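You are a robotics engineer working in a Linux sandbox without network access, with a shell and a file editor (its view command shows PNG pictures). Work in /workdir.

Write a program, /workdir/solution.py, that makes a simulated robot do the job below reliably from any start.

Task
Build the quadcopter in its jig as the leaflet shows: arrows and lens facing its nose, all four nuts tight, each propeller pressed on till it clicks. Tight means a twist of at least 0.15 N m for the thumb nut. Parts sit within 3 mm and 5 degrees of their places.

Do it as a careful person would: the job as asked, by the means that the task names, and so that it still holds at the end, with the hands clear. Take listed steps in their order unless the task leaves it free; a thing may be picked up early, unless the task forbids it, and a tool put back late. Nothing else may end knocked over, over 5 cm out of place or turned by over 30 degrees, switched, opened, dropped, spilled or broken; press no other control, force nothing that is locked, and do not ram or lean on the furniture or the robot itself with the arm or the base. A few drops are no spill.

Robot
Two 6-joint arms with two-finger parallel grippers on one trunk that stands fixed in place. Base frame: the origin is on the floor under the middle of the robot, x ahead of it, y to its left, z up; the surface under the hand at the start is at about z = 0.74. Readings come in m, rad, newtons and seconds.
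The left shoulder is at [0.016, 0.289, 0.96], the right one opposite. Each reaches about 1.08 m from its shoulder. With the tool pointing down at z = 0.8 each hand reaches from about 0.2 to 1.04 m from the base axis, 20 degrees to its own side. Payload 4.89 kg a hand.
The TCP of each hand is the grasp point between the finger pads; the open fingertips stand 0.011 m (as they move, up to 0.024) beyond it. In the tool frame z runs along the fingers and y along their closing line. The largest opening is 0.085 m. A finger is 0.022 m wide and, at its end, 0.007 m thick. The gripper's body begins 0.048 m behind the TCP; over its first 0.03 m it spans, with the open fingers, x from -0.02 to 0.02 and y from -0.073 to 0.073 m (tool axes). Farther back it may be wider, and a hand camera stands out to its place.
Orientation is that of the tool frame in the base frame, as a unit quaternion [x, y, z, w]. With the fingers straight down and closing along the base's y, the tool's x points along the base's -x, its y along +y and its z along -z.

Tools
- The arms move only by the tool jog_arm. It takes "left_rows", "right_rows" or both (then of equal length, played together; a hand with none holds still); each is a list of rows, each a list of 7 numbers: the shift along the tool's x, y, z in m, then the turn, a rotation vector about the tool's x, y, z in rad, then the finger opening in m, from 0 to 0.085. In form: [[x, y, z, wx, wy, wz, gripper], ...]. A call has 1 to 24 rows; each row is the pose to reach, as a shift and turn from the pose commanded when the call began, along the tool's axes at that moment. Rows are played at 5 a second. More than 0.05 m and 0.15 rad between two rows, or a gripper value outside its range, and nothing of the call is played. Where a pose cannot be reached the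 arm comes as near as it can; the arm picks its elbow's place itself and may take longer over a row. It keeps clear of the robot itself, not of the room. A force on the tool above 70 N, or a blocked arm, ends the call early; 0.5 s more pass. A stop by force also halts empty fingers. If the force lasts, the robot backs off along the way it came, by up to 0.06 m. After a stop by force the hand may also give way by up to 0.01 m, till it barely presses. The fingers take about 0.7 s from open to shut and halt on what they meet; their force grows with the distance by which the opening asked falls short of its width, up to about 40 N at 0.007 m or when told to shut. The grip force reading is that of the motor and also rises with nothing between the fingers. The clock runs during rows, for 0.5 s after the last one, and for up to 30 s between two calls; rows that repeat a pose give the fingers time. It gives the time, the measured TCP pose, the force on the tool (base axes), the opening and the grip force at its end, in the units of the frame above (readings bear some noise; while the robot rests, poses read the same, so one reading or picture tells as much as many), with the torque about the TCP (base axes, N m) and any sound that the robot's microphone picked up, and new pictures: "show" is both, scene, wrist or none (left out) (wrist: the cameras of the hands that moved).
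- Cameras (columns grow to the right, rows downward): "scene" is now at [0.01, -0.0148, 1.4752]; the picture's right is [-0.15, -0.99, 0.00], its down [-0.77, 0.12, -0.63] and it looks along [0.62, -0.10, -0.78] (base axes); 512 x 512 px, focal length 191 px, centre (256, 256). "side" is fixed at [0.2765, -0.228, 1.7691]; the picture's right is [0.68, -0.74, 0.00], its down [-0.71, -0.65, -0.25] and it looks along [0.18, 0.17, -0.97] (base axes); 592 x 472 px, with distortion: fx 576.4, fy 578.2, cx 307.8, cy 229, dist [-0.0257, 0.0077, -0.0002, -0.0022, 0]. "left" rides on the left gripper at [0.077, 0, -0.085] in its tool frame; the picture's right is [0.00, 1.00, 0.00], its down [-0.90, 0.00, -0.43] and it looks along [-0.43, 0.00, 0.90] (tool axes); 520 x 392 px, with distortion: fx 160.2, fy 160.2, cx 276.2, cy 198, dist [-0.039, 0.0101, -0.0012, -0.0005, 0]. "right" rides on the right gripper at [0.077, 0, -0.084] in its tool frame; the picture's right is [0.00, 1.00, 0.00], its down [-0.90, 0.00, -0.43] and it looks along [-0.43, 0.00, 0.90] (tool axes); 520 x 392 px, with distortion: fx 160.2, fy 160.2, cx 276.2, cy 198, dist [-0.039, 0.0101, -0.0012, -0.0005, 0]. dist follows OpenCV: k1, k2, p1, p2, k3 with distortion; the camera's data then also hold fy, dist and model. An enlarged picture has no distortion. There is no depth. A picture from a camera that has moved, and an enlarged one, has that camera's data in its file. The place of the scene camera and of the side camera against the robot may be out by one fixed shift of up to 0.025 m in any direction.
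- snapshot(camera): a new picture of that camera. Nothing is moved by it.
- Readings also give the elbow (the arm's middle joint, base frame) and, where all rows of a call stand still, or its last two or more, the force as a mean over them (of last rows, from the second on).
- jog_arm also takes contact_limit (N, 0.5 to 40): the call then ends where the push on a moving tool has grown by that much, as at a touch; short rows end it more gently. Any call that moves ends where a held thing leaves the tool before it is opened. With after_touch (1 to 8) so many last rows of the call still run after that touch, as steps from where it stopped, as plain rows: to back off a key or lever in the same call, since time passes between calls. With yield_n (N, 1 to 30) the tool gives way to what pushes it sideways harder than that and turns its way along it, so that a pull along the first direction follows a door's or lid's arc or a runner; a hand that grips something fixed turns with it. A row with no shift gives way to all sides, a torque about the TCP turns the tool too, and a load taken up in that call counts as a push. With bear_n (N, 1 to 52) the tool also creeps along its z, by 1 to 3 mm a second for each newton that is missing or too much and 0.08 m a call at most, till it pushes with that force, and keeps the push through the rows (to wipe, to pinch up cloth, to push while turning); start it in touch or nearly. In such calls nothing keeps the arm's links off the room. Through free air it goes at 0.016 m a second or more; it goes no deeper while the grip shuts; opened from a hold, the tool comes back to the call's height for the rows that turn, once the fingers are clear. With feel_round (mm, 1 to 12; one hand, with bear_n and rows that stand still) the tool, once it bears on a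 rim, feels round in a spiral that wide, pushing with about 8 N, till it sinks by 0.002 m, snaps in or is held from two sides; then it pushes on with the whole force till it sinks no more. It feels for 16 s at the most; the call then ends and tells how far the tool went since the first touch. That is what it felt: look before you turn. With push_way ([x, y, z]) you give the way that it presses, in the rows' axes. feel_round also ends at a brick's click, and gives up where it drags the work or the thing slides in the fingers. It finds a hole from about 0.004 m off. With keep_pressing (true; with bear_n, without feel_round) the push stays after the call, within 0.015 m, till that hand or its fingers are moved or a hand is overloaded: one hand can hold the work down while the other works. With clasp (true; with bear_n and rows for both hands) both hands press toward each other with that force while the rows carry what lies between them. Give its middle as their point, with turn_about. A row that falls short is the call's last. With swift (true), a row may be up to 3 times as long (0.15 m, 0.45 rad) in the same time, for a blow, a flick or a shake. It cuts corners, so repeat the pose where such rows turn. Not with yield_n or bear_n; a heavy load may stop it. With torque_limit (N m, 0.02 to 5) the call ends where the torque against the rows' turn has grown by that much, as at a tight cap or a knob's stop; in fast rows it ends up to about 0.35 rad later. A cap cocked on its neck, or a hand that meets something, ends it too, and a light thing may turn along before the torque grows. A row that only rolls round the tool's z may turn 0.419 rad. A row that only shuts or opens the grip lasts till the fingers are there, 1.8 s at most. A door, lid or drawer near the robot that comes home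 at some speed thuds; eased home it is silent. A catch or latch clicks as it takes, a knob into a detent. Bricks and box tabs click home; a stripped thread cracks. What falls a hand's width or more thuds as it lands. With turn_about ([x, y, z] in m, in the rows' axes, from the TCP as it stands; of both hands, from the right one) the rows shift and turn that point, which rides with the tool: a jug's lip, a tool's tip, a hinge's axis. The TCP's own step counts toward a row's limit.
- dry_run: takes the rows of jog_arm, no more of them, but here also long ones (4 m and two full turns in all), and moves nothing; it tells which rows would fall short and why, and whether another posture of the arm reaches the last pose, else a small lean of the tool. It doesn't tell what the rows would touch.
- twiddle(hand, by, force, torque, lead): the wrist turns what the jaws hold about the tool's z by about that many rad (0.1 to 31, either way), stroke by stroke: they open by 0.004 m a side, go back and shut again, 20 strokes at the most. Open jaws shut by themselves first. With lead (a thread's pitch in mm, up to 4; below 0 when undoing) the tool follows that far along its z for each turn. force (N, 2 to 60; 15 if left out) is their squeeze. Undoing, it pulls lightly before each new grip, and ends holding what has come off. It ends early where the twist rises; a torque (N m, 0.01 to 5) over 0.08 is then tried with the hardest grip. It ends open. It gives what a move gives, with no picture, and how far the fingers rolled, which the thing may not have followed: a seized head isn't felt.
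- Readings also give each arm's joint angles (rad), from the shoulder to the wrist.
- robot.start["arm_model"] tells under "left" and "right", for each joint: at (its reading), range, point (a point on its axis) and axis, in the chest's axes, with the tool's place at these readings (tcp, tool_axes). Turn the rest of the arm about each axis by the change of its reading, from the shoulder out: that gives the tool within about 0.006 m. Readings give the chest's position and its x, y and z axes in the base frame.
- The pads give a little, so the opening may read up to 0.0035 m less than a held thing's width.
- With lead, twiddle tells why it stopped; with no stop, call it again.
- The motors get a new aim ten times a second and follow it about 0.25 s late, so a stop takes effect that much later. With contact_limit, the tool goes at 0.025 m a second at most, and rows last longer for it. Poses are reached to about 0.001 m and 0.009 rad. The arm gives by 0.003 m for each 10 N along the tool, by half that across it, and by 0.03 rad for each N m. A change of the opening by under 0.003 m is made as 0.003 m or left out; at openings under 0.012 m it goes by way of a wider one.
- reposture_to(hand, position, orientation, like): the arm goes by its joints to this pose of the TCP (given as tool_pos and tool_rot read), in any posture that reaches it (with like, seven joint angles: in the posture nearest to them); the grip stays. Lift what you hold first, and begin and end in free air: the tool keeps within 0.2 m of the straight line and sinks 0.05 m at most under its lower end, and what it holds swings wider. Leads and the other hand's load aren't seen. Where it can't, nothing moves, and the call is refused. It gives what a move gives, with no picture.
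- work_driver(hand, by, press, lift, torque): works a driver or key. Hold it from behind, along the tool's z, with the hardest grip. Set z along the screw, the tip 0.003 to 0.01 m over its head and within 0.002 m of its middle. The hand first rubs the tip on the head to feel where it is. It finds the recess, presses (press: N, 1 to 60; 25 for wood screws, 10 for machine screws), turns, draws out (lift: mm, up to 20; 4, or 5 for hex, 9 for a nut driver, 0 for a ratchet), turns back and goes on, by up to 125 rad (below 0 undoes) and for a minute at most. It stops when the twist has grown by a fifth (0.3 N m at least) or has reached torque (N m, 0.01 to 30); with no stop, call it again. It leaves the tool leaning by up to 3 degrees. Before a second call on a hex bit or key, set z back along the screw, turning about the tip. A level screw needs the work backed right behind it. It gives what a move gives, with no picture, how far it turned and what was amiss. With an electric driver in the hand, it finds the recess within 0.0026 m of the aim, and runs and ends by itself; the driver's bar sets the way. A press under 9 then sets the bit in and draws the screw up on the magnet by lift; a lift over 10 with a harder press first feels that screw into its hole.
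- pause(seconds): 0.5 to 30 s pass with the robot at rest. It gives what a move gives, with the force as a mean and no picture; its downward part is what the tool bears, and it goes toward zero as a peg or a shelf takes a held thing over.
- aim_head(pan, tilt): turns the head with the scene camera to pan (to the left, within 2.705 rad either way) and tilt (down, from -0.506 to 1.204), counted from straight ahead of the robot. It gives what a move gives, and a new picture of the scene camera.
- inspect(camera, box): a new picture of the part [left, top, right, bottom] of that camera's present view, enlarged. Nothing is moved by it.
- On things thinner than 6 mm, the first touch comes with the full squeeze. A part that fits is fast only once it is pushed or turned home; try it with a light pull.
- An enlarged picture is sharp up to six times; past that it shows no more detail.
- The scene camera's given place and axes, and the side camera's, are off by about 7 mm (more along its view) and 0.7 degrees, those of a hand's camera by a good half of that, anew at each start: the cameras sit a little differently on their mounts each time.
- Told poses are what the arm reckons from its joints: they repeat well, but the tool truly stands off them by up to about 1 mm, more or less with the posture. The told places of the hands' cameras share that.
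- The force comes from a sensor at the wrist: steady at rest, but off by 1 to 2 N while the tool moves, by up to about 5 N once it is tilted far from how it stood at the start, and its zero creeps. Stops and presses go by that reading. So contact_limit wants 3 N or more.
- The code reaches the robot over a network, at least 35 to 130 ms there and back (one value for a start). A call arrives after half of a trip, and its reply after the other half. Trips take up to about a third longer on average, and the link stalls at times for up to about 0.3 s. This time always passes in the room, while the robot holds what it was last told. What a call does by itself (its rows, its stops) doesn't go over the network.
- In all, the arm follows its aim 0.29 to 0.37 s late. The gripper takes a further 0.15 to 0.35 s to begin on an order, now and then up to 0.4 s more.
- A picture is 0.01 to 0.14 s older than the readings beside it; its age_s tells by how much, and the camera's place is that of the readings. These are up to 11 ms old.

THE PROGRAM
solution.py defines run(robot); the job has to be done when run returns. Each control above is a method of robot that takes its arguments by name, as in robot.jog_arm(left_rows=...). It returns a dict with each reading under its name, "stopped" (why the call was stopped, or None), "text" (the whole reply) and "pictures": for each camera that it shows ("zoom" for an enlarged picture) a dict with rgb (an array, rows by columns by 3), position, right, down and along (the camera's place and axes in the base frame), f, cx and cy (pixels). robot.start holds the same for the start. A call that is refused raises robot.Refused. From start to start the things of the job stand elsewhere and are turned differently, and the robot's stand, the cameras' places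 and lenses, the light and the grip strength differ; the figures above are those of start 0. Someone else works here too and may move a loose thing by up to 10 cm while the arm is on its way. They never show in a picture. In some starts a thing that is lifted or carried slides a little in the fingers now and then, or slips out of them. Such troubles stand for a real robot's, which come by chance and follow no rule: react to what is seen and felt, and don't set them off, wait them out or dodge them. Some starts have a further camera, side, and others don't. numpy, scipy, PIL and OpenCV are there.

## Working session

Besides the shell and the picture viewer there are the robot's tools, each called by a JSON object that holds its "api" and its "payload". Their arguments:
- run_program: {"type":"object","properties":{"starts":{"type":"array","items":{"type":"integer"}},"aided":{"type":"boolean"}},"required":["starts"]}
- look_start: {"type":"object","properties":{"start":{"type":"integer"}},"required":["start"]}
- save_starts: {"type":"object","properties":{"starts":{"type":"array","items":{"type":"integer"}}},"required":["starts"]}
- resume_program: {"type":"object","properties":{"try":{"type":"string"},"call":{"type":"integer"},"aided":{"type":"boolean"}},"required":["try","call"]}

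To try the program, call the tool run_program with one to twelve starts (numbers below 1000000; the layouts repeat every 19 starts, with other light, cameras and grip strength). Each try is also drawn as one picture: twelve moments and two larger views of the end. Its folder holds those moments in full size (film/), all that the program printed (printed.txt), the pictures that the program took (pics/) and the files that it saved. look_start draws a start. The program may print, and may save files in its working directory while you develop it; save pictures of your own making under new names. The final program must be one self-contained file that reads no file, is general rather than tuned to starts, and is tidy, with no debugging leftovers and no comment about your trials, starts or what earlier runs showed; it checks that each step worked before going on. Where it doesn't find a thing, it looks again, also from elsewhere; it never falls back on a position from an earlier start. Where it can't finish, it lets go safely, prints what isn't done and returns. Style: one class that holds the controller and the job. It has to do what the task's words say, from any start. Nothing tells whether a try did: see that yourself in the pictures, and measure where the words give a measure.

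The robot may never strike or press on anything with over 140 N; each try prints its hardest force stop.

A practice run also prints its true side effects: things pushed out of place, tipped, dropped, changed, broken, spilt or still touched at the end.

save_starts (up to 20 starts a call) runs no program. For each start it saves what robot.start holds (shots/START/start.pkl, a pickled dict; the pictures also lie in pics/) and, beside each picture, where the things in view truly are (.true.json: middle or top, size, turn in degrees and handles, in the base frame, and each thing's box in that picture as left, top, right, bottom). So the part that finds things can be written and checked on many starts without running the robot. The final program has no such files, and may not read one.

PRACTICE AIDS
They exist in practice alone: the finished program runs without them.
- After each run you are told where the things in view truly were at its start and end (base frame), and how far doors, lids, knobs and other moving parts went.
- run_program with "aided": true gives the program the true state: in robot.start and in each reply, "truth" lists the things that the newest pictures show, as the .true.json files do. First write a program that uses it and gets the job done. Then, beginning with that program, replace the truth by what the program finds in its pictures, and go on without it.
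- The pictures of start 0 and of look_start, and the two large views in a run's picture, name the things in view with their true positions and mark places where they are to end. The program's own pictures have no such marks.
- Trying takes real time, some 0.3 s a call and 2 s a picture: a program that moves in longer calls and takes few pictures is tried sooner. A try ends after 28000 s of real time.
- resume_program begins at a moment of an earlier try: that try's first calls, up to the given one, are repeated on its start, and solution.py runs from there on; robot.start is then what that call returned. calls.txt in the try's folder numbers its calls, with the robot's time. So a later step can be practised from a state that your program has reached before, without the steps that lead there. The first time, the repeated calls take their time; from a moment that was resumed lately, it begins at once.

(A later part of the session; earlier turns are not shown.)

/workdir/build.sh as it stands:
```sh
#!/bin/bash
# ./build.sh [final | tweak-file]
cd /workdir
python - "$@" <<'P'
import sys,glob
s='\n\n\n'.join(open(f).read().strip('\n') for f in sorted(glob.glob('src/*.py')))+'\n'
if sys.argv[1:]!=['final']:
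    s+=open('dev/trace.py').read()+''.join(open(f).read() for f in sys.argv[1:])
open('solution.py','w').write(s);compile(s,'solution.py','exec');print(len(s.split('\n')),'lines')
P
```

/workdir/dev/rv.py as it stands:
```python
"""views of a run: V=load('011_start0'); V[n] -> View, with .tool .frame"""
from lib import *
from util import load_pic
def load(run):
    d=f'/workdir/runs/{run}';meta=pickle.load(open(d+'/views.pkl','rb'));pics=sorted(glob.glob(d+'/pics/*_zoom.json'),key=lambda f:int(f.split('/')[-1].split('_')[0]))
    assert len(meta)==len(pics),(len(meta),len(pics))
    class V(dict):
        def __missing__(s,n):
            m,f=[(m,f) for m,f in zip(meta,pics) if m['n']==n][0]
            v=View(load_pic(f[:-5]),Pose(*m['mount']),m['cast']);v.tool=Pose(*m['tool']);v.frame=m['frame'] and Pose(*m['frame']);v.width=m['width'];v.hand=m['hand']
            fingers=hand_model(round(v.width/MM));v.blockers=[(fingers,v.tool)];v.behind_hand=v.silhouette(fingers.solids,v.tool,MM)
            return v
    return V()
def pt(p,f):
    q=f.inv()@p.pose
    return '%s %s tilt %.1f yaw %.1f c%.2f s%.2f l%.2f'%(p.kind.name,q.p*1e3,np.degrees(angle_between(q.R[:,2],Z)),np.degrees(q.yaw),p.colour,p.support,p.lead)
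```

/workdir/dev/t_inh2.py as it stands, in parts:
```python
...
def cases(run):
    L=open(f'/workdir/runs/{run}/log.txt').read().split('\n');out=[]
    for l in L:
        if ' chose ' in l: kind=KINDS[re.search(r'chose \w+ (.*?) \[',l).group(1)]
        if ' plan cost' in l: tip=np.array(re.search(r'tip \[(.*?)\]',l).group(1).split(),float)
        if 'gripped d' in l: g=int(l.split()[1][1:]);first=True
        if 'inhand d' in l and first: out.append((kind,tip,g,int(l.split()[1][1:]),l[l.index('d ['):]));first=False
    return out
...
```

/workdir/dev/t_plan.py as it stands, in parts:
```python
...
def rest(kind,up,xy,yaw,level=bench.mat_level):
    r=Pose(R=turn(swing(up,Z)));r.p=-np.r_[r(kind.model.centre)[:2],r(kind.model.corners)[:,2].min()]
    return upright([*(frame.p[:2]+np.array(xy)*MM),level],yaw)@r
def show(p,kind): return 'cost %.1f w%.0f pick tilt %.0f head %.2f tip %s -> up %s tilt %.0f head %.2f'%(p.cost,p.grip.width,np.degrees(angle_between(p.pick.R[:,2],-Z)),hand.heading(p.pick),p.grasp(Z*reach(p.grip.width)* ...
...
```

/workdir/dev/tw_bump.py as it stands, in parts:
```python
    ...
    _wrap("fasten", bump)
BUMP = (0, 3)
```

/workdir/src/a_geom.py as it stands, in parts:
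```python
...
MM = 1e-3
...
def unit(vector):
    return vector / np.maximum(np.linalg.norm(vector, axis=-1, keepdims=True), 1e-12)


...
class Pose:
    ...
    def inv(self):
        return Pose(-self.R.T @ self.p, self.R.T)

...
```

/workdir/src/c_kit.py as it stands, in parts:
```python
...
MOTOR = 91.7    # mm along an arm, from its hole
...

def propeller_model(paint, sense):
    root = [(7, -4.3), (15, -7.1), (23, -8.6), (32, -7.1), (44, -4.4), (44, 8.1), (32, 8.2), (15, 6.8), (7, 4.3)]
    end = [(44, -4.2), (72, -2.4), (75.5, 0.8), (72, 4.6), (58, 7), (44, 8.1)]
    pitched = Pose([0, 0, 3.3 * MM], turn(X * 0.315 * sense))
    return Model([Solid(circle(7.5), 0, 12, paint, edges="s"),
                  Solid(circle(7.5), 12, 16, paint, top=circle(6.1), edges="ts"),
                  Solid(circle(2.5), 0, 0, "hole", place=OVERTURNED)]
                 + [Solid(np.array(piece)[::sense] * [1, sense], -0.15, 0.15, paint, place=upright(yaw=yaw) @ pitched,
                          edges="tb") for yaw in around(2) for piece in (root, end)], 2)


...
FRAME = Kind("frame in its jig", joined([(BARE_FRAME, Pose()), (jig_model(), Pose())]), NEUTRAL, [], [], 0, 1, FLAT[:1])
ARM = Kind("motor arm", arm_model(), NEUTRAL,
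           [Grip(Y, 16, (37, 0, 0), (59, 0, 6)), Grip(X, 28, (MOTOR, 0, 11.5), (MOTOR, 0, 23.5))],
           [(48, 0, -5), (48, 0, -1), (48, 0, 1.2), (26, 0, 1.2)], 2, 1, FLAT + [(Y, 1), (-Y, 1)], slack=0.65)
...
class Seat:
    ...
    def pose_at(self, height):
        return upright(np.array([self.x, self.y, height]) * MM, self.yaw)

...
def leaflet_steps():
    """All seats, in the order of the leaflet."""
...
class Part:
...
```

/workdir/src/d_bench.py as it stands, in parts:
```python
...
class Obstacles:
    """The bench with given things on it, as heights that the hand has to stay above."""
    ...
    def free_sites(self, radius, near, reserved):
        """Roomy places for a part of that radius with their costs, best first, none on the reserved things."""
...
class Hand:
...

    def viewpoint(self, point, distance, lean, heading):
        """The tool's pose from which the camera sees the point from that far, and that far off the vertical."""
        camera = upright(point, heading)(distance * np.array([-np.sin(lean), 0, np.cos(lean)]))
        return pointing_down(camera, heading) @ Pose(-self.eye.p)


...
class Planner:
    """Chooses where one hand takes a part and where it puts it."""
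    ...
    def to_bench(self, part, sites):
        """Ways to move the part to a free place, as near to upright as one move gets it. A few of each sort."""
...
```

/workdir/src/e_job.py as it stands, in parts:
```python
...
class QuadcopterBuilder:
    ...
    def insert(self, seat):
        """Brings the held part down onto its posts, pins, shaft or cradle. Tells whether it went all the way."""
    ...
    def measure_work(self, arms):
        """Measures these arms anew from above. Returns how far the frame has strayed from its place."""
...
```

```bash
cd /workdir && cat > dev/t_work2.py <<'E'
from rv import *
import re
class Fake(QuadcopterBuilder):
    def __init__(s): s.loose=[];s.seats=leaflet_steps();s.hand=type('H',(),{'viewpoint':lambda *a:None})()
    def travel(s,*a,**k):pass
    def look(s,*a): return s.v
for run in sys.argv[1:]:
    V=load(run);F=Fake();L=open(f'/workdir/runs/{run}/log.txt').read().split('\n');name=None
    for l in L:
        if ' == ' in l: name=l.split('== ')[1]
        if ' WORK ' in l and 'propeller' in name:
            k=[s.name for s in F.seats].index(name)+(l is [x for x in L if ' WORK ' in x][-1])
            for i,s in enumerate(F.seats): s.pose=s.pose_at(s.height) if i<k else None
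            F.v=V[int(l.split()[1][1:])];F.hand.frame=F.v.frame;t=time.time();st=F.measure_work(F.seats[:4])
            print(run[4:],l.split()[1],k,st[:2]*1e3,np.array([1e3*a.pose_at(0).inv()(a.pose(X*MOTOR*MM))[1] for a in F.seats[:4]]),'%.1f'%(time.time()-t),'old',l[l.index('WORK')+7:])
E
(python dev/t_work2.py 015_start104 | awk 'NR%2' > /tmp/a.txt &  python dev/t_work2.py 015_start96 015_start108 | awk 'NR%2' > /tmp/b.txt; wait); cat /tmp/a.txt /tmp/b.txt | cut -c1-150
```

```text
start104 c818 16 [-0.18 -0.52] [3.69 1.93 0.07 1.  ] 3.9 old [-0.2 -0.5] [3.7 1.9 0.1 1. ]
start104 c843 16 [-0.05 -0.66] [ 2.49  0.91 -0.69  0.13] 3.9 old [-0.  -0.7] [ 2.5  0.9 -0.7  0.1]
start104 c894 17 [ 0.06 -0.42] [ 2.5   1.09 -0.78 -0.16] 4.0 old [ 0.  -0.4] [-17.4   1.1  -0.8  -0.2]
start104 c948 18 [ 0.47 -0.63] [2.52 1.84 0.21 0.24] 3.6 old [ 0.5 -0.6] [-17.4   2.1   0.2   0.2]
start104 c976 18 [ 0.58 -0.53] [ 1.88  1.17 -0.39 -0.44] 3.9 old [ 0.6 -0.5] [-18.    1.7  -0.4  -0.4]
start104 c1041 19 [ 0.58 -0.52] [ 1.76  1.11 -0.44 -0.52] 3.6 old [ 0.6 -0.5] [-18.1   1.5  -0.2  -0.5]
start104 c1098 19 [ 0.46 -0.17] [4.06 3.38 1.22 1.15] 3.9 old [ 0.5 -0.2] [-15.9   3.8   1.5   1.4]
start104 c1137 20 [ 0.77 -0.31] [ 1.58  1.25 -0.55 -1.01] 4.0 old [ 0.8 -0.3] [-18.2   1.8  -0.3  -0.9]
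start96 c744 16 [-0.4  -0.27] [-0.1  -1.61  0.95  1.35] 3.8 old [-0.4 -0.3] [-0.1 -1.6  0.9  1.4]
start96 c794 17 [0.19 0.52] [ 0.35 -0.27  1.24  0.91] 3.8 old [0.2 0.5] [ 0.5 -0.3  1.2  0.9]
start96 c847 18 [-0.18  0.34] [-0.21 -0.72  0.37  0.75] 3.9 old [-0.2  0.3] [-0.1 -1.3  0.4  0.8]
start96 c894 19 [-0.15  0.1 ] [-0.74 -1.58  0.02  0.42] 3.7 old [-0.1  0.1] [-0.6 -1.9 -8.   0.4]
start96 c944 19 [-0.22  0.25] [-1.03 -1.54 -0.52  0.01] 3.9 old [-0.2  0.3] [-0.8 -2.2 -8.9  0. ]
start96 c995 19 [-0.16  0.58] [-0.57 -1.18 -0.52 -0.51] 3.7 old [-0.2  0.6] [-0.4 -1.7 -8.9 -0.1]
start108 c752 16 [-0.09  0.45] [2.69 0.13 0.29 1.46] 4.0 old [-0.1  0.4] [2.7 0.1 0.3 1.5]
start108 c797 17 [0.22 0.26] [ 0.73 -1.23 -0.89 -0.18] 4.0 old [0.2 0.3] [ 0.8 -1.2 -0.9 -0.1]
start108 c870 19 [0.62 0.02] [ 0.78 -0.67 -0.08  0.19] 3.8 old [0.6 0. ] [ 0.8 -0.7  0.3  0.2]
start108 c918 19 [-0.07  0.33] [ 1.54 -0.94 -0.61  0.44] 3.9 old [-0.1  0.3] [ 1.6 -0.9 -0.4  2. ]
```

```bash
cd /workdir && cat dev/t_plan.py | head -30 | cut -c1-230
```

```text
from lib import *
frame=upright([.51,-.07,.7675]);bench=Bench(frame);bench.seen[:]=True
st=pickle.load(open('/workdir/shots/0/start.pkl','rb'))
def mkhand(name,side):
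    lens=View(st['pictures'][name]);tool=Pose(st[name+'_tool_pos'],Rotation.from_quat(st[name+'_tool_rot']).as_matrix())
    h=Hand(name,side,np.array(st['arm_model'][name]['point'][0]),lens,tool.inv()@lens.told,tool,.085);h.frame=frame;return h
hand=mkhand('left',1)
def rest(kind,up,xy,yaw,level=bench.mat_level):
    r=Pose(R=turn(swing(up,Z)));r.p=-np.r_[r(kind.model.centre)[:2],r(kind.model.corners)[:,2].min()]
    return upright([*(frame.p[:2]+np.array(xy)*MM),level],yaw)@r
def show(p,kind): return 'cost %.1f w%.0f pick tilt %.0f head %.2f tip %s -> up %s tilt %.0f head %.2f'%(p.cost,p.grip.width,np.degrees(angle_between(p.pick.R[:,2],-Z)),hand.heading(p.pick),p.grasp(Z*reach(p.grip.width)*MM)*1e3,(p
if __name__=='__main__':
  O=Obstacles(bench,[(FRAME.model,frame)]);P=Planner(O,hand)
  for kind,up in [(SLEEVE,X),(NUT,X),(NUT,-Z),(CAMERA,X),(CAMERA,-X),(CAMERA,Y),(CAMERA,-Z),(ESC,-Z),(ARM,Y),(ARM,-Z),(PLATE,-Z),(GREEN_PROPELLER,-Z),(GREEN_PROPELLER,Z),(GREEN_PROPELLER,Y),(ESC,unit(np.array([.96,0,.27]))),(PLATE
    for yaw in (.3,3.4):
        part=Part(kind,rest(kind,up,[0,230],yaw));t=time.time()
        pl=sorted(P.to_bench(part,O.free_sites(kind.model.radius,part.middle,[])),key=lambda p:p.cost)
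        print(kind.name,up,'%.1f'%yaw,len(pl),show(pl[0],kind) if pl else None,'%.1fs'%(time.time()-t))
```

```bash
cd /workdir && (python dev/t_plan.py 2>&1 | cut -c1-170 > /tmp/a.txt & python dev/t_mc.py 12 0 2 5 6 7 9 10 2>&1 | cut -c1-190 > /tmp/b.txt; wait); cat /tmp/a.txt | awk 'NR%2'; cat /tmp/b.txt
python - <<'E'
import sys; sys.path.insert(0,'/workdir/dev')
from t_plan import *
O=Obstacles(bench,[(FRAME.model,frame)]);P=Planner(O,hand)
for up in ([0.2,0,-.98],[.2,.55,-.8],[.2,-.55,-.8],[.1,.98,-.15]):
  for yaw in (.3,2,3.4):
    part=Part(ARM,rest(ARM,unit(np.array(up)),[0,230],yaw))
    pl=sorted(P.to_bench(part,O.free_sites(ARM.model.radius,part.middle,[])),key=lambda p:p.cost)
    print(up,yaw,len(pl),show(pl[0],ARM) if pl else None)
E
```

```text
sleeve [1. 0. 0.] 0.3 10 cost 18.1 w13 pick tilt 45 head 0.30 tip [ 2.47  0.   10.03] -> up (array([ 0.,  0., -1.]), 'gap 0.0') tilt 45 head -0.00 1.3s
thumb nut [1. 0. 0.] 0.3 10 cost 17.3 w19 pick tilt 35 head 0.30 tip [-2.38  0.    9.78] -> up (array([0., 0., 1.]), 'gap 0.3') tilt 55 head 0.00 1.5s
thumb nut [-0. -0. -1.] 0.3 10 cost 42.7 w19 pick tilt 45 head -0.22 tip [-1.84 -1.06  5.46] -> up (array([0.9, 0.5, 0. ]), 'gap 1.3') tilt 45 head -0.26 1.6s
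camera [1. 0. 0.] 0.3 10 cost 17.5 w24 pick tilt 40 head 0.30 tip [-1.27  0.   10.63] -> up (array([0., 0., 1.]), 'gap 0.0') tilt 50 head 0.00 1.3s
camera [-1. -0. -0.] 0.3 10 cost 15.8 w24 pick tilt 50 head 0.30 tip [6.67 0.   8.16] -> up (array([0., 0., 1.]), 'gap 0.0') tilt 40 head -0.00 1.3s
camera [0. 1. 0.] 0.3 10 cost 14.9 w27 pick tilt 45 head -1.27 tip [ 4.5  -3.54 13.46] -> up (array([0., 0., 1.]), 'gap 0.0') tilt 45 head -0.79 1.3s
camera [-0. -0. -1.] 0.3 10 cost 38.9 w27 pick tilt 45 head -1.27 tip [ 4.5  -3.18 17.35] -> up (array([0., 1., 0.]), 'gap 0.0') tilt 45 head -0.39 1.5s
speed controller [-0. -0. -1.] 0.3 10 cost 34.6 w41 pick tilt 55 head 0.30 tip [-2.87  0.    5.89] -> up (array([-0.9,  0. ,  0.3]), 'gap 0.0') tilt 55 head 0.00 0.9s
motor arm [0. 1. 0.] 0.3 10 cost 14.8 w28 pick tilt 50 head -1.27 tip [91.7  -3.34 15.08] -> up (array([0., 0., 1.]), 'gap 0.0') tilt 40 head -0.79 1.1s
motor arm [-0. -0. -1.] 0.3 10 cost 42.7 w16 pick tilt 0 head 0.30 tip [48.   0.   6.5] -> up (array([ 0. , -0.8, -0.6]), 'gap 0.0') tilt 55 head 0.00 0.8s
top plate [-0. -0. -1.] 0.3 10 cost 34.6 w72 pick tilt 55 head 0.30 tip [-0.16  0.    2.61] -> up (array([-0.9,  0. ,  0.3]), 'gap 0.0') tilt 55 head 0.00 1.0s
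green propeller [-0. -0. -1.] 0.3 8 cost 31.4 w15 pick tilt 55 head 0.30 tip [5.   0.   5.84] -> up (array([-0.9,  0. ,  0.3]), 'gap 0.0') tilt 55 head -0.00 0.7s
green propeller [0. 0. 1.] 0.3 8 cost 11.7 w15 pick tilt 0 head 0.30 tip [0. 0. 2.] -> up (array([0., 0., 1.]), 'gap 0.0') tilt 0 head -0.00 0.6s
green propeller [0. 1. 0.] 0.3 10 cost 22.8 w16 pick tilt 25 head 0.30 tip [-4.41 -2.36  8.  ] -> up (array([0.2, 0.5, 0.8]), 'gap 0.0') tilt 55 head 0.35 0.7s
speed controller [0.96 0.   0.27] 0.3 10 cost 15.9 w41 pick tilt 50 head 0.30 tip [-1.23  0.    5.17] -> up (array([0., 0., 1.]), 'gap 0.0') tilt 24 head 0.00 1.0s
top plate [0. 0. 1.] 0.3 4 cost 11.7 w18 pick tilt 0 head 0.30 tip [0.   0.   4.75] -> up (array([0., 0., 1.]), 'gap 0.0') tilt 0 head 0.00 0.6s
motor arm [0. 0. 1.] 0.3 10 cost 11.2 w28 pick tilt 0 head -1.27 tip [91.7  0.  10.5] -> up (array([0., 0., 1.]), 'gap 0.0') tilt 0 head -0.79 1.0s
thumb nut [0. 0. 1.] edge ok 12/12 direct 8 t 0.9 fails(gap,x,y) []
thumb nut [0. 0. 1.] body ok 12/12 direct 5 t 1.9 fails(gap,x,y) []
thumb nut [1. 0. 0.] edge ok 12/12 direct 0 t 1.5 fails(gap,x,y) []
thumb nut [1. 0. 0.] body ok 12/12 direct 0 t 1.6 fails(gap,x,y) []
sleeve [1. 0. 0.] edge ok 11/12 direct 0 t 1.3 fails(gap,x,y) [(3, 0.68, 0.22)]
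sleeve [1. 0. 0.] body ok 12/12 direct 0 t 1.3 fails(gap,x,y) []
camera [0. 0. 1.] edge ok 12/12 direct 6 t 0.9 fails(gap,x,y) []
camera [0. 0. 1.] body ok 12/12 direct 5 t 1.1 fails(gap,x,y) []
camera [-0. -0. -1.] edge ok 12/12 direct 0 t 1.3 fails(gap,x,y) []
camera [-0. -0. -1.] body ok 12/12 direct 0 t 1.6 fails(gap,x,y) []
camera [0. 1. 0.] edge ok 12/12 direct 0 t 1.3 fails(gap,x,y) []
camera [0. 1. 0.] body ok 12/12 direct 0 t 1.3 fails(gap,x,y) []
camera [-0.75  0.    0.66] edge ok 12/12 direct 1 t 1.1 fails(gap,x,y) []
camera [-0.75  0.    0.66] body ok 12/12 direct 5 t 1.0 fails(gap,x,y) []
[0.2, 0, -0.98] 0.3 10 cost 42.5 w16 pick tilt 20 head 0.30 tip [43.55  0.   10.24] -> up (array([ 0.3, -0.8, -0.5]), 'gap 0.0') tilt 55 head 0.21
[0.2, 0, -0.98] 2 10 cost 42.7 w16 pick tilt 20 head -1.14 tip [43.55  0.   10.24] -> up (array([ 0.3,  0.8, -0.5]), 'gap 0.0') tilt 55 head -0.21
[0.2, 0, -0.98] 3.4 10 cost 42.5 w16 pick tilt 20 head 0.26 tip [43.55  0.   10.24] -> up (array([ 0.3,  0.8, -0.5]), 'gap 0.0') tilt 55 head 0.18
[0.2, 0.55, -0.8] 0.3 10 cost 39.0 w28 pick tilt 23 head 1.27 tip [91.7   1.79 26.05] -> up (array([0., 1., 0.]), 'gap 0.0') tilt 35 head -0.00
[0.2, 0.55, -0.8] 2 10 cost 39.8 w28 pick tilt 23 head -0.17 tip [91.7   1.79 26.05] -> up (array([0., 1., 0.]), 'gap 0.0') tilt 35 head 1.57
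[0.2, 0.55, -0.8] 3.4 10 cost 39.1 w28 pick tilt 23 head -1.91 tip [91.7   1.79 26.05] -> up (array([0., 1., 0.]), 'gap 0.0') tilt 35 head -0.39
[0.2, -0.55, -0.8] 0.3 10 cost 39.7 w28 pick tilt 19 head -0.66 tip [91.7  -3.07 28.03] -> up (array([ 0., -1.,  0.]), 'gap 0.0') tilt 40 head -0.39
[0.2, -0.55, -0.8] 2 10 cost 40.1 w28 pick tilt 19 head 1.04 tip [91.7  -3.07 28.03] -> up (array([ 0., -1.,  0.]), 'gap 0.0') tilt 40 head -0.00
[0.2, -0.55, -0.8] 3.4 10 cost 41.0 w28 pick tilt 19 head -0.70 tip [91.7  -3.07 28.03] -> up (array([ 0., -1.,  0.]), 'gap 0.0') tilt 40 head -1.96
[0.1, 0.98, -0.15] 0.3 10 cost 15.8 w28 pick tilt 50 head -1.34 tip [91.7  -4.7  16.03] -> up (array([0., 0., 1.]), 'gap 0.0') tilt 49 head -0.79
[0.1, 0.98, -0.15] 2 10 cost 15.5 w28 pick tilt 50 head 0.36 tip [91.7  -4.7  16.03] -> up (array([0., 0., 1.]), 'gap 0.0') tilt 49 head 0.39
[0.1, 0.98, -0.15] 3.4 10 cost 16.2 w28 pick tilt 45 head -1.39 tip [91.7  -4.   17.04] -> up (array([0., 0., 1.]), 'gap 0.0') tilt 54 head -1.18
```

```bash
cd /workdir && sed -i 's/^BUMP = (0, 3)/BUMP = (0,)/' dev/tw_bump.py && ./build.sh dev/tw_bump.py && python -c "import ast;ast.parse(open('solution.py').read())"
```

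```text
2203 lines
```

{"api": "run_program", "payload": {"starts": [114,131,125,115,126,117,121,122,118,120,128,132]}}

```text
start 114: the program ran to its end; ended at 2066 s after 916 calls; force stops 0; side effects: none; picture: runs/016_start114/film.png
truly, at the start (base frame, m): motor arm middle [0.402, 0.131, 0.778], turned -90.0 degrees; spacer sleeve middle [0.494, -0.04, 0.766], turned 149.0 degrees; motor arm middle [0.454, 0.131, 0.778], turned -90.0 degrees; spacer sleeve middle [0.694, 0.16, 0.752], turned -63.0 degrees; motor arm middle [0.506, 0.131, 0.778], turned -90.0 degrees; spacer sleeve middle [0.685, 0.001, 0.752], turned -56.0 degrees; motor arm middle [0.558, 0.131, 0.778], turned -90.0 degrees; spacer sleeve middle [0.683, 0.072, 0.752], turned 150.0 degrees; speed controller middle [0.407, -0.262, 0.761], turned -73.0 degrees; flight controller middle [0.634, -0.19, 0.762], turned 38.0 degrees; flight camera middle [0.688, -0.388, 0.753], turned 52.0 degrees; top plate middle [0.605, -0.4, 0.767], turned -90.0 degrees; thumb nut middle [0.336, -0.241, 0.747], turned -122.0 degrees; push-on propeller middle [0.392, -0.376, 0.77], turned -90.0 degrees; thumb nut middle [0.471, 0.039, 0.761], turned -77.0 degrees; push-on propeller middle [0.432, -0.376, 0.77], turned -90.0 degrees
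truly, at the end (base frame, m): motor arm middle [0.449, -0.058, 0.784], turned 135.0 degrees; spacer sleeve middle [0.537, -0.092, 0.786], turned 128.0 degrees; motor arm middle [0.449, -0.181, 0.784], turned -135.0 degrees; spacer sleeve middle [0.484, -0.092, 0.786], turned -65.0 degrees; motor arm middle [0.572, -0.182, 0.784], turned -46.0 degrees; spacer sleeve middle [0.538, -0.147, 0.786], turned -89.0 degrees; motor arm middle [0.572, -0.058, 0.784], turned 45.0 degrees; spacer sleeve middle [0.483, -0.147, 0.786], turned -174.0 degrees; speed controller middle [0.511, -0.12, 0.774], turned -90.0 degrees; flight controller middle [0.51, -0.12, 0.784], turned -90.0 degrees; flight camera middle [0.571, -0.12, 0.78], turned -90.0 degrees; top plate middle [0.51, -0.12, 0.804], turned -91.0 degrees; thumb nut middle [0.483, -0.146, 0.808], turned -162.0 degrees; push-on propeller middle [0.419, -0.028, 0.802], turned -45.0 degrees; thumb nut middle [0.538, -0.093, 0.808], turned -106.0 degrees; push-on propeller middle [0.419, -0.211, 0.802], turned 45.0 degrees
The quadcopter is built.

start 131: the program ran to its end; ended at 2129 s after 926 calls; force stops 0; side effects: none; picture: runs/016_start131/film.png
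truly, at the start (base frame, m): motor arm middle [0.352, 0.331, 0.778], turned -90.0 degrees; spacer sleeve middle [0.609, 0.412, 0.766], turned -108.0 degrees; motor arm middle [0.404, 0.331, 0.778], turned -90.0 degrees; spacer sleeve middle [0.632, 0.142, 0.746], turned -89.0 degrees; motor arm middle [0.456, 0.331, 0.778], turned -90.0 degrees; spacer sleeve middle [0.597, 0.217, 0.766], turned -12.0 degrees; motor arm middle [0.508, 0.331, 0.778], turned -90.0 degrees; spacer sleeve middle [0.671, 0.324, 0.752], turned 13.0 degrees; speed controller middle [0.489, -0.046, 0.761], turned -153.0 degrees; flight controller middle [0.613, 0.074, 0.756], turned 87.0 degrees; flight camera middle [0.67, -0.048, 0.753], turned -56.0 degrees; top plate middle [0.555, -0.2, 0.767], turned -90.0 degrees; thumb nut middle [0.288, 0.17, 0.747], turned -118.0 degrees; push-on propeller middle [0.342, -0.176, 0.77], turned -90.0 degrees; thumb nut middle [0.294, -0.082, 0.747], turned -138.0 degrees; push-on propeller middle [0.382, -0.176, 0.77], turned -90.0 degrees
truly, at the end (base frame, m): motor arm middle [0.399, 0.143, 0.784], turned 135.0 degrees; spacer sleeve middle [0.433, 0.108, 0.786], turned -145.0 degrees; motor arm middle [0.398, 0.019, 0.784], turned -135.0 degrees; spacer sleeve middle [0.487, 0.053, 0.786], turned -75.0 degrees; motor arm middle [0.521, 0.018, 0.784], turned -46.0 degrees; spacer sleeve middle [0.487, 0.107, 0.786], turned -8.0 degrees; motor arm middle [0.523, 0.142, 0.784], turned 45.0 degrees; spacer sleeve middle [0.433, 0.053, 0.786], turned 12.0 degrees; speed controller middle [0.46, 0.08, 0.774], turned -91.0 degrees; flight controller middle [0.46, 0.08, 0.784], turned -91.0 degrees; flight camera middle [0.52, 0.079, 0.78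], turned -91.0 degrees; top plate middle [0.46, 0.08, 0.804], turned -91.0 degrees; thumb nut middle [0.433, 0.054, 0.808], turned -155.0 degrees; push-on propeller middle [0.369, 0.173, 0.802], turned -45.0 degrees; thumb nut middle [0.433, 0.108, 0.808], turned -155.0 degrees; push-on propeller middle [0.368, -0.011, 0.802], turned -136.0 degrees
Setback: the sleeve was not gripped squarely
The quadcopter is built.

start 125: the program ran to its end; ended at 1933 s after 868 calls; force stops 0; side effects: none; picture: runs/016_start125/film.png
truly, at the start (base frame, m): motor arm middle [0.402, 0.281, 0.778], turned -90.0 degrees; spacer sleeve middle [0.357, 0.24, 0.766], turned 64.0 degrees; motor arm middle [0.454, 0.281, 0.778], turned -90.0 degrees; spacer sleeve middle [0.644, 0.148, 0.766], turned -144.0 degrees; motor arm middle [0.506, 0.281, 0.778], turned -90.0 degrees; spacer sleeve middle [0.641, 0.328, 0.766], turned -16.0 degrees; motor arm middle [0.558, 0.281, 0.778], turned -90.0 degrees; spacer sleeve middle [0.682, 0.072, 0.752], turned -97.0 degrees; speed controller middle [0.459, 0.152, 0.761], turned -165.0 degrees; flight controller middle [0.653, -0.115, 0.762], turned 116.0 degrees; flight camera middle [0.702, -0.034, 0.752], turned -86.0 degrees; top plate middle [0.605, -0.25, 0.767], turned -90.0 degrees; thumb nut middle [0.54, -0.117, 0.761], turned 4.0 degrees; push-on propeller middle [0.392, -0.226, 0.77], turned -90.0 degrees; thumb nut middle [0.333, -0.198, 0.747], turned -94.0 degrees; push-on propeller middle [0.432, -0.226, 0.77], turned -90.0 degrees
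truly, at the end (base frame, m): motor arm middle [0.449, 0.092, 0.784], turned 135.0 degrees; spacer sleeve middle [0.483, 0.004, 0.786], turned 54.0 degrees; motor arm middle [0.448, -0.032, 0.784], turned -134.0 degrees; spacer sleeve middle [0.538, 0.057, 0.786], turned -132.0 degrees; motor arm middle [0.572, 0.091, 0.784], turned 45.0 degrees; spacer sleeve middle [0.483, 0.058, 0.786], turned -31.0 degrees; motor arm middle [0.572, -0.032, 0.784], turned -45.0 degrees; spacer sleeve middle [0.537, 0.003, 0.786], turned -97.0 degrees; speed controller middle [0.51, 0.03, 0.774], turned -91.0 degrees; flight controller middle [0.51, 0.03, 0.784], turned -91.0 degrees; flight camera middle [0.57, 0.029, 0.78], turned -91.0 degrees; top plate middle [0.51, 0.03, 0.804], turned -90.0 degrees; thumb nut middle [0.537, 0.057, 0.808], turned -25.0 degrees; push-on propeller middle [0.418, 0.122, 0.802], turned -45.0 degrees; thumb nut middle [0.483, 0.003, 0.808], turned -125.0 degrees; push-on propeller middle [0.419, -0.062, 0.802], turned -136.0 degrees
Setback: the thumb nut is no longer where it was
The quadcopter is built.

start 115: the program ran to its end; ended at 1921 s after 884 calls; force stops 0; side effects: none; picture: runs/016_start115/film.png
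truly, at the start (base frame, m): motor arm middle [0.352, 0.231, 0.778], turned -90.0 degrees; spacer sleeve middle [0.292, 0.239, 0.752], turned 44.0 degrees; motor arm middle [0.404, 0.231, 0.778], turned -90.0 degrees; spacer sleeve middle [0.59, 0.144, 0.766], turned -21.0 degrees; motor arm middle [0.456, 0.231, 0.778], turned -90.0 degrees; spacer sleeve middle [0.553, -0.012, 0.766], turned -45.0 degrees; motor arm middle [0.508, 0.231, 0.778], turned -90.0 degrees; spacer sleeve middle [0.605, -0.141, 0.766], turned -69.0 degrees; speed controller middle [0.531, -0.395, 0.754], turned -138.0 degrees; flight controller middle [0.607, -0.074, 0.762], turned -77.0 degrees; flight camera middle [0.672, 0.056, 0.753], turned -58.0 degrees; top plate middle [0.555, -0.3, 0.767], turned -90.0 degrees; thumb nut middle [0.29, -0.279, 0.75], turned -89.0 degrees; push-on propeller middle [0.342, -0.276, 0.77], turned -90.0 degrees; thumb nut middle [0.379, 0.031, 0.761], turned 135.0 degrees; push-on propeller middle [0.382, -0.276, 0.77], turned -90.0 degrees
truly, at the end (base frame, m): motor arm middle [0.398, 0.042, 0.784], turned 136.0 degrees; spacer sleeve middle [0.486, -0.047, 0.786], turned 21.0 degrees; motor arm middle [0.399, -0.081, 0.784], turned -135.0 degrees; spacer sleeve middle [0.487, 0.007, 0.786], turned -8.0 degrees; motor arm middle [0.523, 0.042, 0.784], turned 45.0 degrees; spacer sleeve middle [0.433, -0.047, 0.786], turned -36.0 degrees; motor arm middle [0.522, -0.082, 0.784], turned -45.0 degrees; spacer sleeve middle [0.434, 0.008, 0.786], turned 174.0 degrees; speed controller middle [0.461, -0.02, 0.774], turned -91.0 degrees; flight controller middle [0.46, -0.02, 0.784], turned -91.0 degrees; flight camera middle [0.52, -0.02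, 0.78], turned -91.0 degrees; top plate middle [0.461, -0.019, 0.804], turned -91.0 degrees; thumb nut middle [0.487, -0.047, 0.808], turned -155.0 degrees; push-on propeller middle [0.368, 0.072, 0.802], turned -46.0 degrees; thumb nut middle [0.434, 0.008, 0.808], turned 95.0 degrees; push-on propeller middle [0.369, -0.111, 0.802], turned -136.0 degrees
Setback: the sleeve is no longer where it was
The quadcopter is built.

start 126: the program ran to its end; ended at 1947 s after 860 calls; force stops 0; side effects: none; picture: runs/016_start126/film.png
truly, at the start (base frame, m): motor arm middle [0.302, 0.131, 0.778], turned -90.0 degrees; spacer sleeve middle [0.578, 0.183, 0.746], turned -91.0 degrees; motor arm middle [0.354, 0.131, 0.778], turned -90.0 degrees; spacer sleeve middle [0.549, -0.023, 0.766], turned 36.0 degrees; motor arm middle [0.406, 0.131, 0.778], turned -90.0 degrees; spacer sleeve middle [0.577, -0.056, 0.752], turned 25.0 degrees; motor arm middle [0.458, 0.131, 0.778], turned -90.0 degrees; spacer sleeve middle [0.501, 0.042, 0.766], turned -48.0 degrees; speed controller middle [0.441, -0.247, 0.761], turned -96.0 degrees; flight controller middle [0.577, -0.301, 0.756], turned -66.0 degrees; flight camera middle [0.529, -0.185, 0.767], turned -1.0 degrees; top plate middle [0.505, -0.4, 0.767], turned -90.0 degrees; thumb nut middle [0.283, 0.03, 0.761], turned 134.0 degrees; push-on propeller middle [0.292, -0.376, 0.77], turned -90.0 degrees; thumb nut middle [0.245, -0.311, 0.749], turned -127.0 degrees; push-on propeller middle [0.332, -0.376, 0.77], turned -90.0 degrees
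truly, at the end (base frame, m): motor arm middle [0.349, -0.058, 0.784], turned 135.0 degrees; spacer sleeve middle [0.384, -0.092, 0.786], turned -97.0 degrees; motor arm middle [0.348, -0.181, 0.784], turned -135.0 degrees; spacer sleeve middle [0.438, -0.093, 0.786], turned 37.0 degrees; motor arm middle [0.472, -0.182, 0.784], turned -44.0 degrees; spacer sleeve middle [0.436, -0.147, 0.786], turned -20.0 degrees; motor arm middle [0.472, -0.058, 0.784], turned 45.0 degrees; spacer sleeve middle [0.383, -0.146, 0.786], turned -42.0 degrees; speed controller middle [0.41, -0.12, 0.774], turned -91.0 degrees; flight controller middle [0.41, -0.12, 0.784], turned -91.0 degrees; flight camera middle [0.47, -0.121, 0.78], turned -91.0 degrees; top plate middle [0.41, -0.119, 0.804], turned -91.0 degrees; thumb nut middle [0.438, -0.093, 0.808], turned 72.0 degrees; push-on propeller middle [0.318, -0.028, 0.802], turned 135.0 degrees; thumb nut middle [0.383, -0.147, 0.808], turned 166.0 degrees; push-on propeller middle [0.318, -0.212, 0.802], turned 44.0 degrees
The quadcopter is built.

start 117: the program ran to its end; ended at 1845 s after 791 calls; force stops 0; side effects: none; picture: runs/016_start117/film.png
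truly, at the start (base frame, m): motor arm middle [0.402, 0.181, 0.778], turned -90.0 degrees; spacer sleeve middle [0.563, 0.287, 0.752], turned -28.0 degrees; motor arm middle [0.454, 0.181, 0.778], turned -90.0 degrees; spacer sleeve middle [0.683, 0.201, 0.746], turned -97.0 degrees; motor arm middle [0.506, 0.181, 0.778], turned -90.0 degrees; spacer sleeve middle [0.6, -0.109, 0.766], turned -83.0 degrees; motor arm middle [0.558, 0.181, 0.778], turned -90.0 degrees; spacer sleeve middle [0.674, -0.173, 0.752], turned 62.0 degrees; speed controller middle [0.582, -0.27, 0.761], turned -92.0 degrees; flight controller middle [0.697, -0.356, 0.748], turned -119.0 degrees; flight camera middle [0.604, 0.059, 0.767], turned -153.0 degrees; top plate middle [0.605, -0.35, 0.767], turned -90.0 degrees; thumb nut middle [0.437, -0.181, 0.761], turned 73.0 degrees; push-on propeller middle [0.392, -0.326, 0.77], turned -90.0 degrees; thumb nut middle [0.372, -0.176, 0.761], turned -38.0 degrees; push-on propeller middle [0.432, -0.326, 0.77], turned -90.0 degrees
truly, at the end (base frame, m): motor arm middle [0.449, -0.008, 0.784], turned 135.0 degrees; spacer sleeve middle [0.537, -0.097, 0.786], turned -59.0 degrees; motor arm middle [0.448, -0.132, 0.784], turned -134.0 degrees; spacer sleeve middle [0.537, -0.043, 0.786], turned 83.0 degrees; motor arm middle [0.572, -0.132, 0.784], turned -44.0 degrees; spacer sleeve middle [0.482, -0.096, 0.786], turned -82.0 degrees; motor arm middle [0.572, -0.008, 0.784], turned 45.0 degrees; spacer sleeve middle [0.483, -0.042, 0.786], turned 45.0 degrees; speed controller middle [0.51, -0.07, 0.774], turned -91.0 degrees; flight controller middle [0.51, -0.069, 0.784], turned -91.0 degrees; flight camera middle [0.57,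 -0.07, 0.78], turned -91.0 degrees; top plate middle [0.51, -0.069, 0.804], turned -91.0 degrees; thumb nut middle [0.537, -0.097, 0.808], turned 40.0 degrees; push-on propeller middle [0.418, 0.022, 0.802], turned -45.0 degrees; thumb nut middle [0.483, -0.042, 0.808], turned -74.0 degrees; push-on propeller middle [0.418, -0.162, 0.802], turned -135.0 degrees
The quadcopter is built.

start 121: the program ran to its end; ended at 1830 s after 824 calls; force stops 0; side effects: none; picture: runs/016_start121/film.png
truly, at the start (base frame, m): motor arm middle [0.352, 0.281, 0.778], turned -90.0 degrees; spacer sleeve middle [0.439, 0.361, 0.766], turned 6.0 degrees; motor arm middle [0.404, 0.281, 0.778], turned -90.0 degrees; spacer sleeve middle [0.605, 0.264, 0.766], turned 76.0 degrees; motor arm middle [0.456, 0.281, 0.778], turned -90.0 degrees; spacer sleeve middle [0.541, 0.144, 0.766], turned 149.0 degrees; motor arm middle [0.508, 0.281, 0.778], turned -90.0 degrees; spacer sleeve middle [0.602, 0.202, 0.766], turned -12.0 degrees; speed controller middle [0.403, -0.069, 0.761], turned 144.0 degrees; flight controller middle [0.644, -0.266, 0.748], turned -56.0 degrees; flight camera middle [0.64, -0.003, 0.752], turned -63.0 degrees; top plate middle [0.555, -0.25, 0.767], turned -90.0 degrees; thumb nut middle [0.381, 0.06, 0.761], turned 131.0 degrees; push-on propeller middle [0.342, -0.226, 0.77], turned -90.0 degrees; thumb nut middle [0.456, 0.196, 0.761], turned -74.0 degrees; push-on propeller middle [0.382, -0.226, 0.77], turned -90.0 degrees
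truly, at the end (base frame, m): motor arm middle [0.399, 0.092, 0.784], turned 135.0 degrees; spacer sleeve middle [0.434, 0.058, 0.786], turned -8.0 degrees; motor arm middle [0.399, -0.031, 0.784], turned -135.0 degrees; spacer sleeve middle [0.433, 0.003, 0.786], turned 95.0 degrees; motor arm middle [0.522, -0.032, 0.784], turned -44.0 degrees; spacer sleeve middle [0.488, 0.057, 0.786], turned -131.0 degrees; motor arm middle [0.523, 0.091, 0.784], turned 45.0 degrees; spacer sleeve middle [0.487, 0.003, 0.786], turned -12.0 degrees; speed controller middle [0.46, 0.03, 0.774], turned -91.0 degrees; flight controller middle [0.46, 0.03, 0.784], turned -90.0 degrees; flight camera middle [0.52, 0.03, 0.78], turned -91.0 degrees; top plate middle [0.46, 0.03, 0.804], turned -91.0 degrees; thumb nut middle [0.487, 0.057, 0.808], turned 80.0 degrees; push-on propeller middle [0.368, 0.122, 0.802], turned -45.0 degrees; thumb nut middle [0.433, 0.057, 0.808], turned -111.0 degrees; push-on propeller middle [0.369, -0.062, 0.802], turned -135.0 degrees
Setback: the sleeve was not gripped squarely
The quadcopter is built.

start 122: the program ran to its end; ended at 2044 s after 878 calls; force stops 0; side effects: none; picture: runs/016_start122/film.png
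truly, at the start (base frame, m): motor arm middle [0.452, 0.231, 0.778], turned -90.0 degrees; spacer sleeve middle [0.731, 0.325, 0.752], turned 13.0 degrees; motor arm middle [0.504, 0.231, 0.778], turned -90.0 degrees; spacer sleeve middle [0.722, -0.088, 0.752], turned 41.0 degrees; motor arm middle [0.556, 0.231, 0.778], turned -90.0 degrees; spacer sleeve middle [0.645, -0.095, 0.766], turned 134.0 degrees; motor arm middle [0.608, 0.231, 0.778], turned -90.0 degrees; spacer sleeve middle [0.742, 0.239, 0.752], turned -67.0 degrees; speed controller middle [0.545, -0.119, 0.761], turned 125.0 degrees; flight controller middle [0.756, -0.294, 0.748], turned -41.0 degrees; flight camera middle [0.673, 0.116, 0.767], turned 111.0 degrees; top plate middle [0.655, -0.3, 0.767], turned -90.0 degrees; thumb nut middle [0.621, 0.057, 0.761], turned -174.0 degrees; push-on propeller middle [0.442, -0.276, 0.77], turned -90.0 degrees; thumb nut middle [0.368, 0.106, 0.747], turned -7.0 degrees; push-on propeller middle [0.482, -0.276, 0.77], turned -90.0 degrees
truly, at the end (base frame, m): motor arm middle [0.499, 0.042, 0.784], turned 136.0 degrees; spacer sleeve middle [0.588, -0.047, 0.786], turned -22.0 degrees; motor arm middle [0.499, -0.082, 0.784], turned -134.0 degrees; spacer sleeve middle [0.534, 0.008, 0.786], turned 11.0 degrees; motor arm middle [0.622, -0.082, 0.784], turned -46.0 degrees; spacer sleeve middle [0.533, -0.046, 0.786], turned -171.0 degrees; motor arm middle [0.622, 0.042, 0.784], turned 45.0 degrees; spacer sleeve middle [0.588, 0.007, 0.786], turned -55.0 degrees; speed controller middle [0.56, -0.019, 0.774], turned -90.0 degrees; flight controller middle [0.56, -0.02, 0.784], turned -90.0 degrees; flight camera middle [0.621, -0.019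, 0.78], turned -90.0 degrees; top plate middle [0.56, -0.019, 0.804], turned -90.0 degrees; thumb nut middle [0.588, 0.007, 0.808], turned 127.0 degrees; push-on propeller middle [0.468, 0.072, 0.802], turned -45.0 degrees; thumb nut middle [0.534, 0.008, 0.808], turned 6.0 degrees; push-on propeller middle [0.47, -0.112, 0.802], turned -135.0 degrees
Setback: the speed controller slipped out of the fingers
The quadcopter is built.

start 118: the program ran to its end; ended at 1869 s after 802 calls; force stops 0; side effects: none; picture: runs/016_start118/film.png
truly, at the start (base frame, m): motor arm middle [0.352, 0.131, 0.778], turned -90.0 degrees; spacer sleeve middle [0.602, 0.248, 0.752], turned -26.0 degrees; motor arm middle [0.404, 0.131, 0.778], turned -90.0 degrees; spacer sleeve middle [0.611, -0.021, 0.766], turned 175.0 degrees; motor arm middle [0.456, 0.131, 0.778], turned -90.0 degrees; spacer sleeve middle [0.573, 0.003, 0.766], turned -142.0 degrees; motor arm middle [0.508, 0.131, 0.778], turned -90.0 degrees; spacer sleeve middle [0.63, -0.258, 0.752], turned 17.0 degrees; speed controller middle [0.5, -0.255, 0.761], turned 97.0 degrees; flight controller middle [0.613, -0.185, 0.762], turned 130.0 degrees; flight camera middle [0.665, 0.155, 0.753], turned -23.0 degrees; top plate middle [0.555, -0.4, 0.767], turned -90.0 degrees; thumb nut middle [0.379, -0.165, 0.761], turned 36.0 degrees; push-on propeller middle [0.342, -0.376, 0.77], turned -90.0 degrees; thumb nut middle [0.357, 0.002, 0.761], turned 168.0 degrees; push-on propeller middle [0.382, -0.376, 0.77], turned -90.0 degrees
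truly, at the end (base frame, m): motor arm middle [0.399, -0.058, 0.784], turned 136.0 degrees; spacer sleeve middle [0.433, -0.147, 0.786], turned -71.0 degrees; motor arm middle [0.399, -0.181, 0.784], turned -135.0 degrees; spacer sleeve middle [0.487, -0.147, 0.786], turned 175.0 degrees; motor arm middle [0.522, -0.181, 0.784], turned -45.0 degrees; spacer sleeve middle [0.487, -0.093, 0.786], turned 173.0 degrees; motor arm middle [0.522, -0.058, 0.784], turned 46.0 degrees; spacer sleeve middle [0.433, -0.092, 0.786], turned -7.0 degrees; speed controller middle [0.46, -0.12, 0.774], turned -90.0 degrees; flight controller middle [0.46, -0.12, 0.784], turned -90.0 degrees; flight camera middle [0.521, -0.12, 0.78], turned -90.0 degrees; top plate middle [0.461, -0.12, 0.804], turned -90.0 degrees; thumb nut middle [0.487, -0.147, 0.808], turned 2.0 degrees; push-on propeller middle [0.368, -0.028, 0.802], turned -45.0 degrees; thumb nut middle [0.433, -0.146, 0.808], turned 130.0 degrees; push-on propeller middle [0.369, -0.211, 0.802], turned 44.0 degrees
Setback: the thumb nut was not gripped squarely
Setback: the motor arm slipped out of the fingers
The quadcopter is built.

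start 120: the program ran to its end; ended at 1764 s after 772 calls; force stops 0; side effects: none; picture: runs/016_start120/film.png
truly, at the start (base frame, m): motor arm middle [0.402, 0.231, 0.778], turned -90.0 degrees; spacer sleeve middle [0.342, 0.151, 0.752], turned -46.0 degrees; motor arm middle [0.454, 0.231, 0.778], turned -90.0 degrees; spacer sleeve middle [0.603, 0.127, 0.766], turned -97.0 degrees; motor arm middle [0.506, 0.231, 0.778], turned -90.0 degrees; spacer sleeve middle [0.639, 0.242, 0.766], turned -151.0 degrees; motor arm middle [0.558, 0.231, 0.778], turned -90.0 degrees; spacer sleeve middle [0.592, 0.265, 0.766], turned -90.0 degrees; speed controller middle [0.381, -0.158, 0.761], turned -139.0 degrees; flight controller middle [0.645, 0.019, 0.762], turned -177.0 degrees; flight camera middle [0.659, -0.103, 0.767], turned 21.0 degrees; top plate middle [0.605, -0.3, 0.767], turned -90.0 degrees; thumb nut middle [0.326, 0.015, 0.747], turned -175.0 degrees; push-on propeller middle [0.392, -0.276, 0.77], turned -90.0 degrees; thumb nut middle [0.551, 0.142, 0.761], turned 53.0 degrees; push-on propeller middle [0.432, -0.276, 0.77], turned -90.0 degrees
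truly, at the end (base frame, m): motor arm middle [0.448, 0.041, 0.784], turned 136.0 degrees; spacer sleeve middle [0.537, -0.047, 0.786], turned -46.0 degrees; motor arm middle [0.449, -0.081, 0.784], turned -134.0 degrees; spacer sleeve middle [0.538, 0.008, 0.786], turned -36.0 degrees; motor arm middle [0.573, -0.081, 0.784], turned -45.0 degrees; spacer sleeve middle [0.483, -0.047, 0.786], turned -120.0 degrees; motor arm middle [0.572, 0.043, 0.784], turned 45.0 degrees; spacer sleeve middle [0.484, 0.008, 0.786], turned -100.0 degrees; speed controller middle [0.51, -0.02, 0.774], turned -90.0 degrees; flight controller middle [0.51, -0.019, 0.784], turned -90.0 degrees; flight camera middle [0.571, -0.019, 0.78], turned -90.0 degrees; top plate middle [0.51, -0.019, 0.804], turned -90.0 degrees; thumb nut middle [0.538, -0.046, 0.808], turned 133.0 degrees; push-on propeller middle [0.417, 0.071, 0.802], turned -44.0 degrees; thumb nut middle [0.484, 0.008, 0.808], turned 14.0 degrees; push-on propeller middle [0.419, -0.112, 0.802], turned -135.0 degrees
The quadcopter is built.

start 128: the program ran to its end; ended at 1936 s after 836 calls; force stops 0; side effects: none; picture: runs/016_start128/film.png
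truly, at the start (base frame, m): motor arm middle [0.352, 0.281, 0.778], turned -90.0 degrees; spacer sleeve middle [0.582, 0.362, 0.766], turned -153.0 degrees; motor arm middle [0.404, 0.281, 0.778], turned -90.0 degrees; spacer sleeve middle [0.541, 0.152, 0.766], turned 111.0 degrees; motor arm middle [0.456, 0.281, 0.778], turned -90.0 degrees; spacer sleeve middle [0.628, 0.337, 0.746], turned -88.0 degrees; motor arm middle [0.508, 0.281, 0.778], turned -90.0 degrees; spacer sleeve middle [0.604, 0.261, 0.766], turned 94.0 degrees; speed controller middle [0.433, 0.126, 0.761], turned -136.0 degrees; flight controller middle [0.639, -0.22, 0.752], turned 68.0 degrees; flight camera middle [0.585, -0.024, 0.767], turned -15.0 degrees; top plate middle [0.555, -0.25, 0.767], turned -90.0 degrees; thumb nut middle [0.279, -0.089, 0.747], turned -30.0 degrees; push-on propeller middle [0.342, -0.226, 0.77], turned -90.0 degrees; thumb nut middle [0.498, -0.137, 0.761], turned 129.0 degrees; push-on propeller middle [0.382, -0.226, 0.77], turned -90.0 degrees
truly, at the end (base frame, m): motor arm middle [0.398, 0.091, 0.784], turned 136.0 degrees; spacer sleeve middle [0.433, 0.057, 0.786], turned 148.0 degrees; motor arm middle [0.399, -0.032, 0.784], turned -134.0 degrees; spacer sleeve middle [0.487, 0.057, 0.786], turned 138.0 degrees; motor arm middle [0.522, -0.032, 0.784], turned -44.0 degrees; spacer sleeve middle [0.433, 0.003, 0.786], turned -85.0 degrees; motor arm middle [0.522, 0.092, 0.784], turned 45.0 degrees; spacer sleeve middle [0.487, 0.002, 0.786], turned 96.0 degrees; speed controller middle [0.46, 0.029, 0.774], turned -90.0 degrees; flight controller middle [0.46, 0.03, 0.784], turned -91.0 degrees; flight camera middle [0.52, 0.029,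 0.78], turned -91.0 degrees; top plate middle [0.46, 0.03, 0.804], turned -90.0 degrees; thumb nut middle [0.487, 0.003, 0.808], turned -66.0 degrees; push-on propeller middle [0.368, 0.121, 0.802], turned -45.0 degrees; thumb nut middle [0.488, 0.057, 0.808], turned 95.0 degrees; push-on propeller middle [0.369, -0.062, 0.802], turned -135.0 degrees
The quadcopter is built.

start 132: the program ran to its end; ended at 1969 s after 872 calls; force stops 0; side effects: none; picture: runs/016_start132/film.png
truly, at the start (base frame, m): motor arm middle [0.352, 0.231, 0.778], turned -90.0 degrees; spacer sleeve middle [0.557, 0.338, 0.752], turned -32.0 degrees; motor arm middle [0.404, 0.231, 0.778], turned -90.0 degrees; spacer sleeve middle [0.63, 0.092, 0.752], turned -130.0 degrees; motor arm middle [0.456, 0.231, 0.778], turned -90.0 degrees; spacer sleeve middle [0.575, 0.055, 0.766], turned 136.0 degrees; motor arm middle [0.508, 0.231, 0.778], turned -90.0 degrees; spacer sleeve middle [0.623, 0.054, 0.752], turned -16.0 degrees; speed controller middle [0.331, -0.033, 0.761], turned -29.0 degrees; flight controller middle [0.562, 0.111, 0.762], turned -74.0 degrees; flight camera middle [0.637, -0.027, 0.752], turned -135.0 degrees; top plate middle [0.555, -0.3, 0.767], turned -90.0 degrees; thumb nut middle [0.293, -0.289, 0.747], turned 121.0 degrees; push-on propeller middle [0.342, -0.276, 0.77], turned -90.0 degrees; thumb nut middle [0.386, -0.129, 0.761], turned -143.0 degrees; push-on propeller middle [0.382, -0.276, 0.77], turned -90.0 degrees
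truly, at the end (base frame, m): motor arm middle [0.398, -0.081, 0.784], turned -135.0 degrees; spacer sleeve middle [0.433, 0.007, 0.786], turned -49.0 degrees; motor arm middle [0.522, -0.082, 0.784], turned -45.0 degrees; spacer sleeve middle [0.433, -0.047, 0.786], turned -39.0 degrees; motor arm middle [0.398, 0.042, 0.784], turned 136.0 degrees; spacer sleeve middle [0.488, 0.007, 0.786], turned 173.0 degrees; motor arm middle [0.522, 0.042, 0.784], turned 46.0 degrees; spacer sleeve middle [0.487, -0.047, 0.786], turned -16.0 degrees; speed controller middle [0.46, -0.02, 0.774], turned -91.0 degrees; flight controller middle [0.46, -0.02, 0.784], turned -91.0 degrees; flight camera middle [0.521, -0.02, 0.78], turned -91.0 degrees; top plate middle [0.46, -0.019, 0.804], turned -91.0 degrees; thumb nut middle [0.434, 0.008, 0.808], turned 121.0 degrees; push-on propeller middle [0.368, 0.071, 0.802], turned -44.0 degrees; thumb nut middle [0.433, -0.046, 0.808], turned 150.0 degrees; push-on propeller middle [0.368, -0.111, 0.802], turned -135.0 degrees
Setback: the motor arm slipped out of the fingers
Setback: the sleeve slipped out of the fingers
The quadcopter is built.
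```

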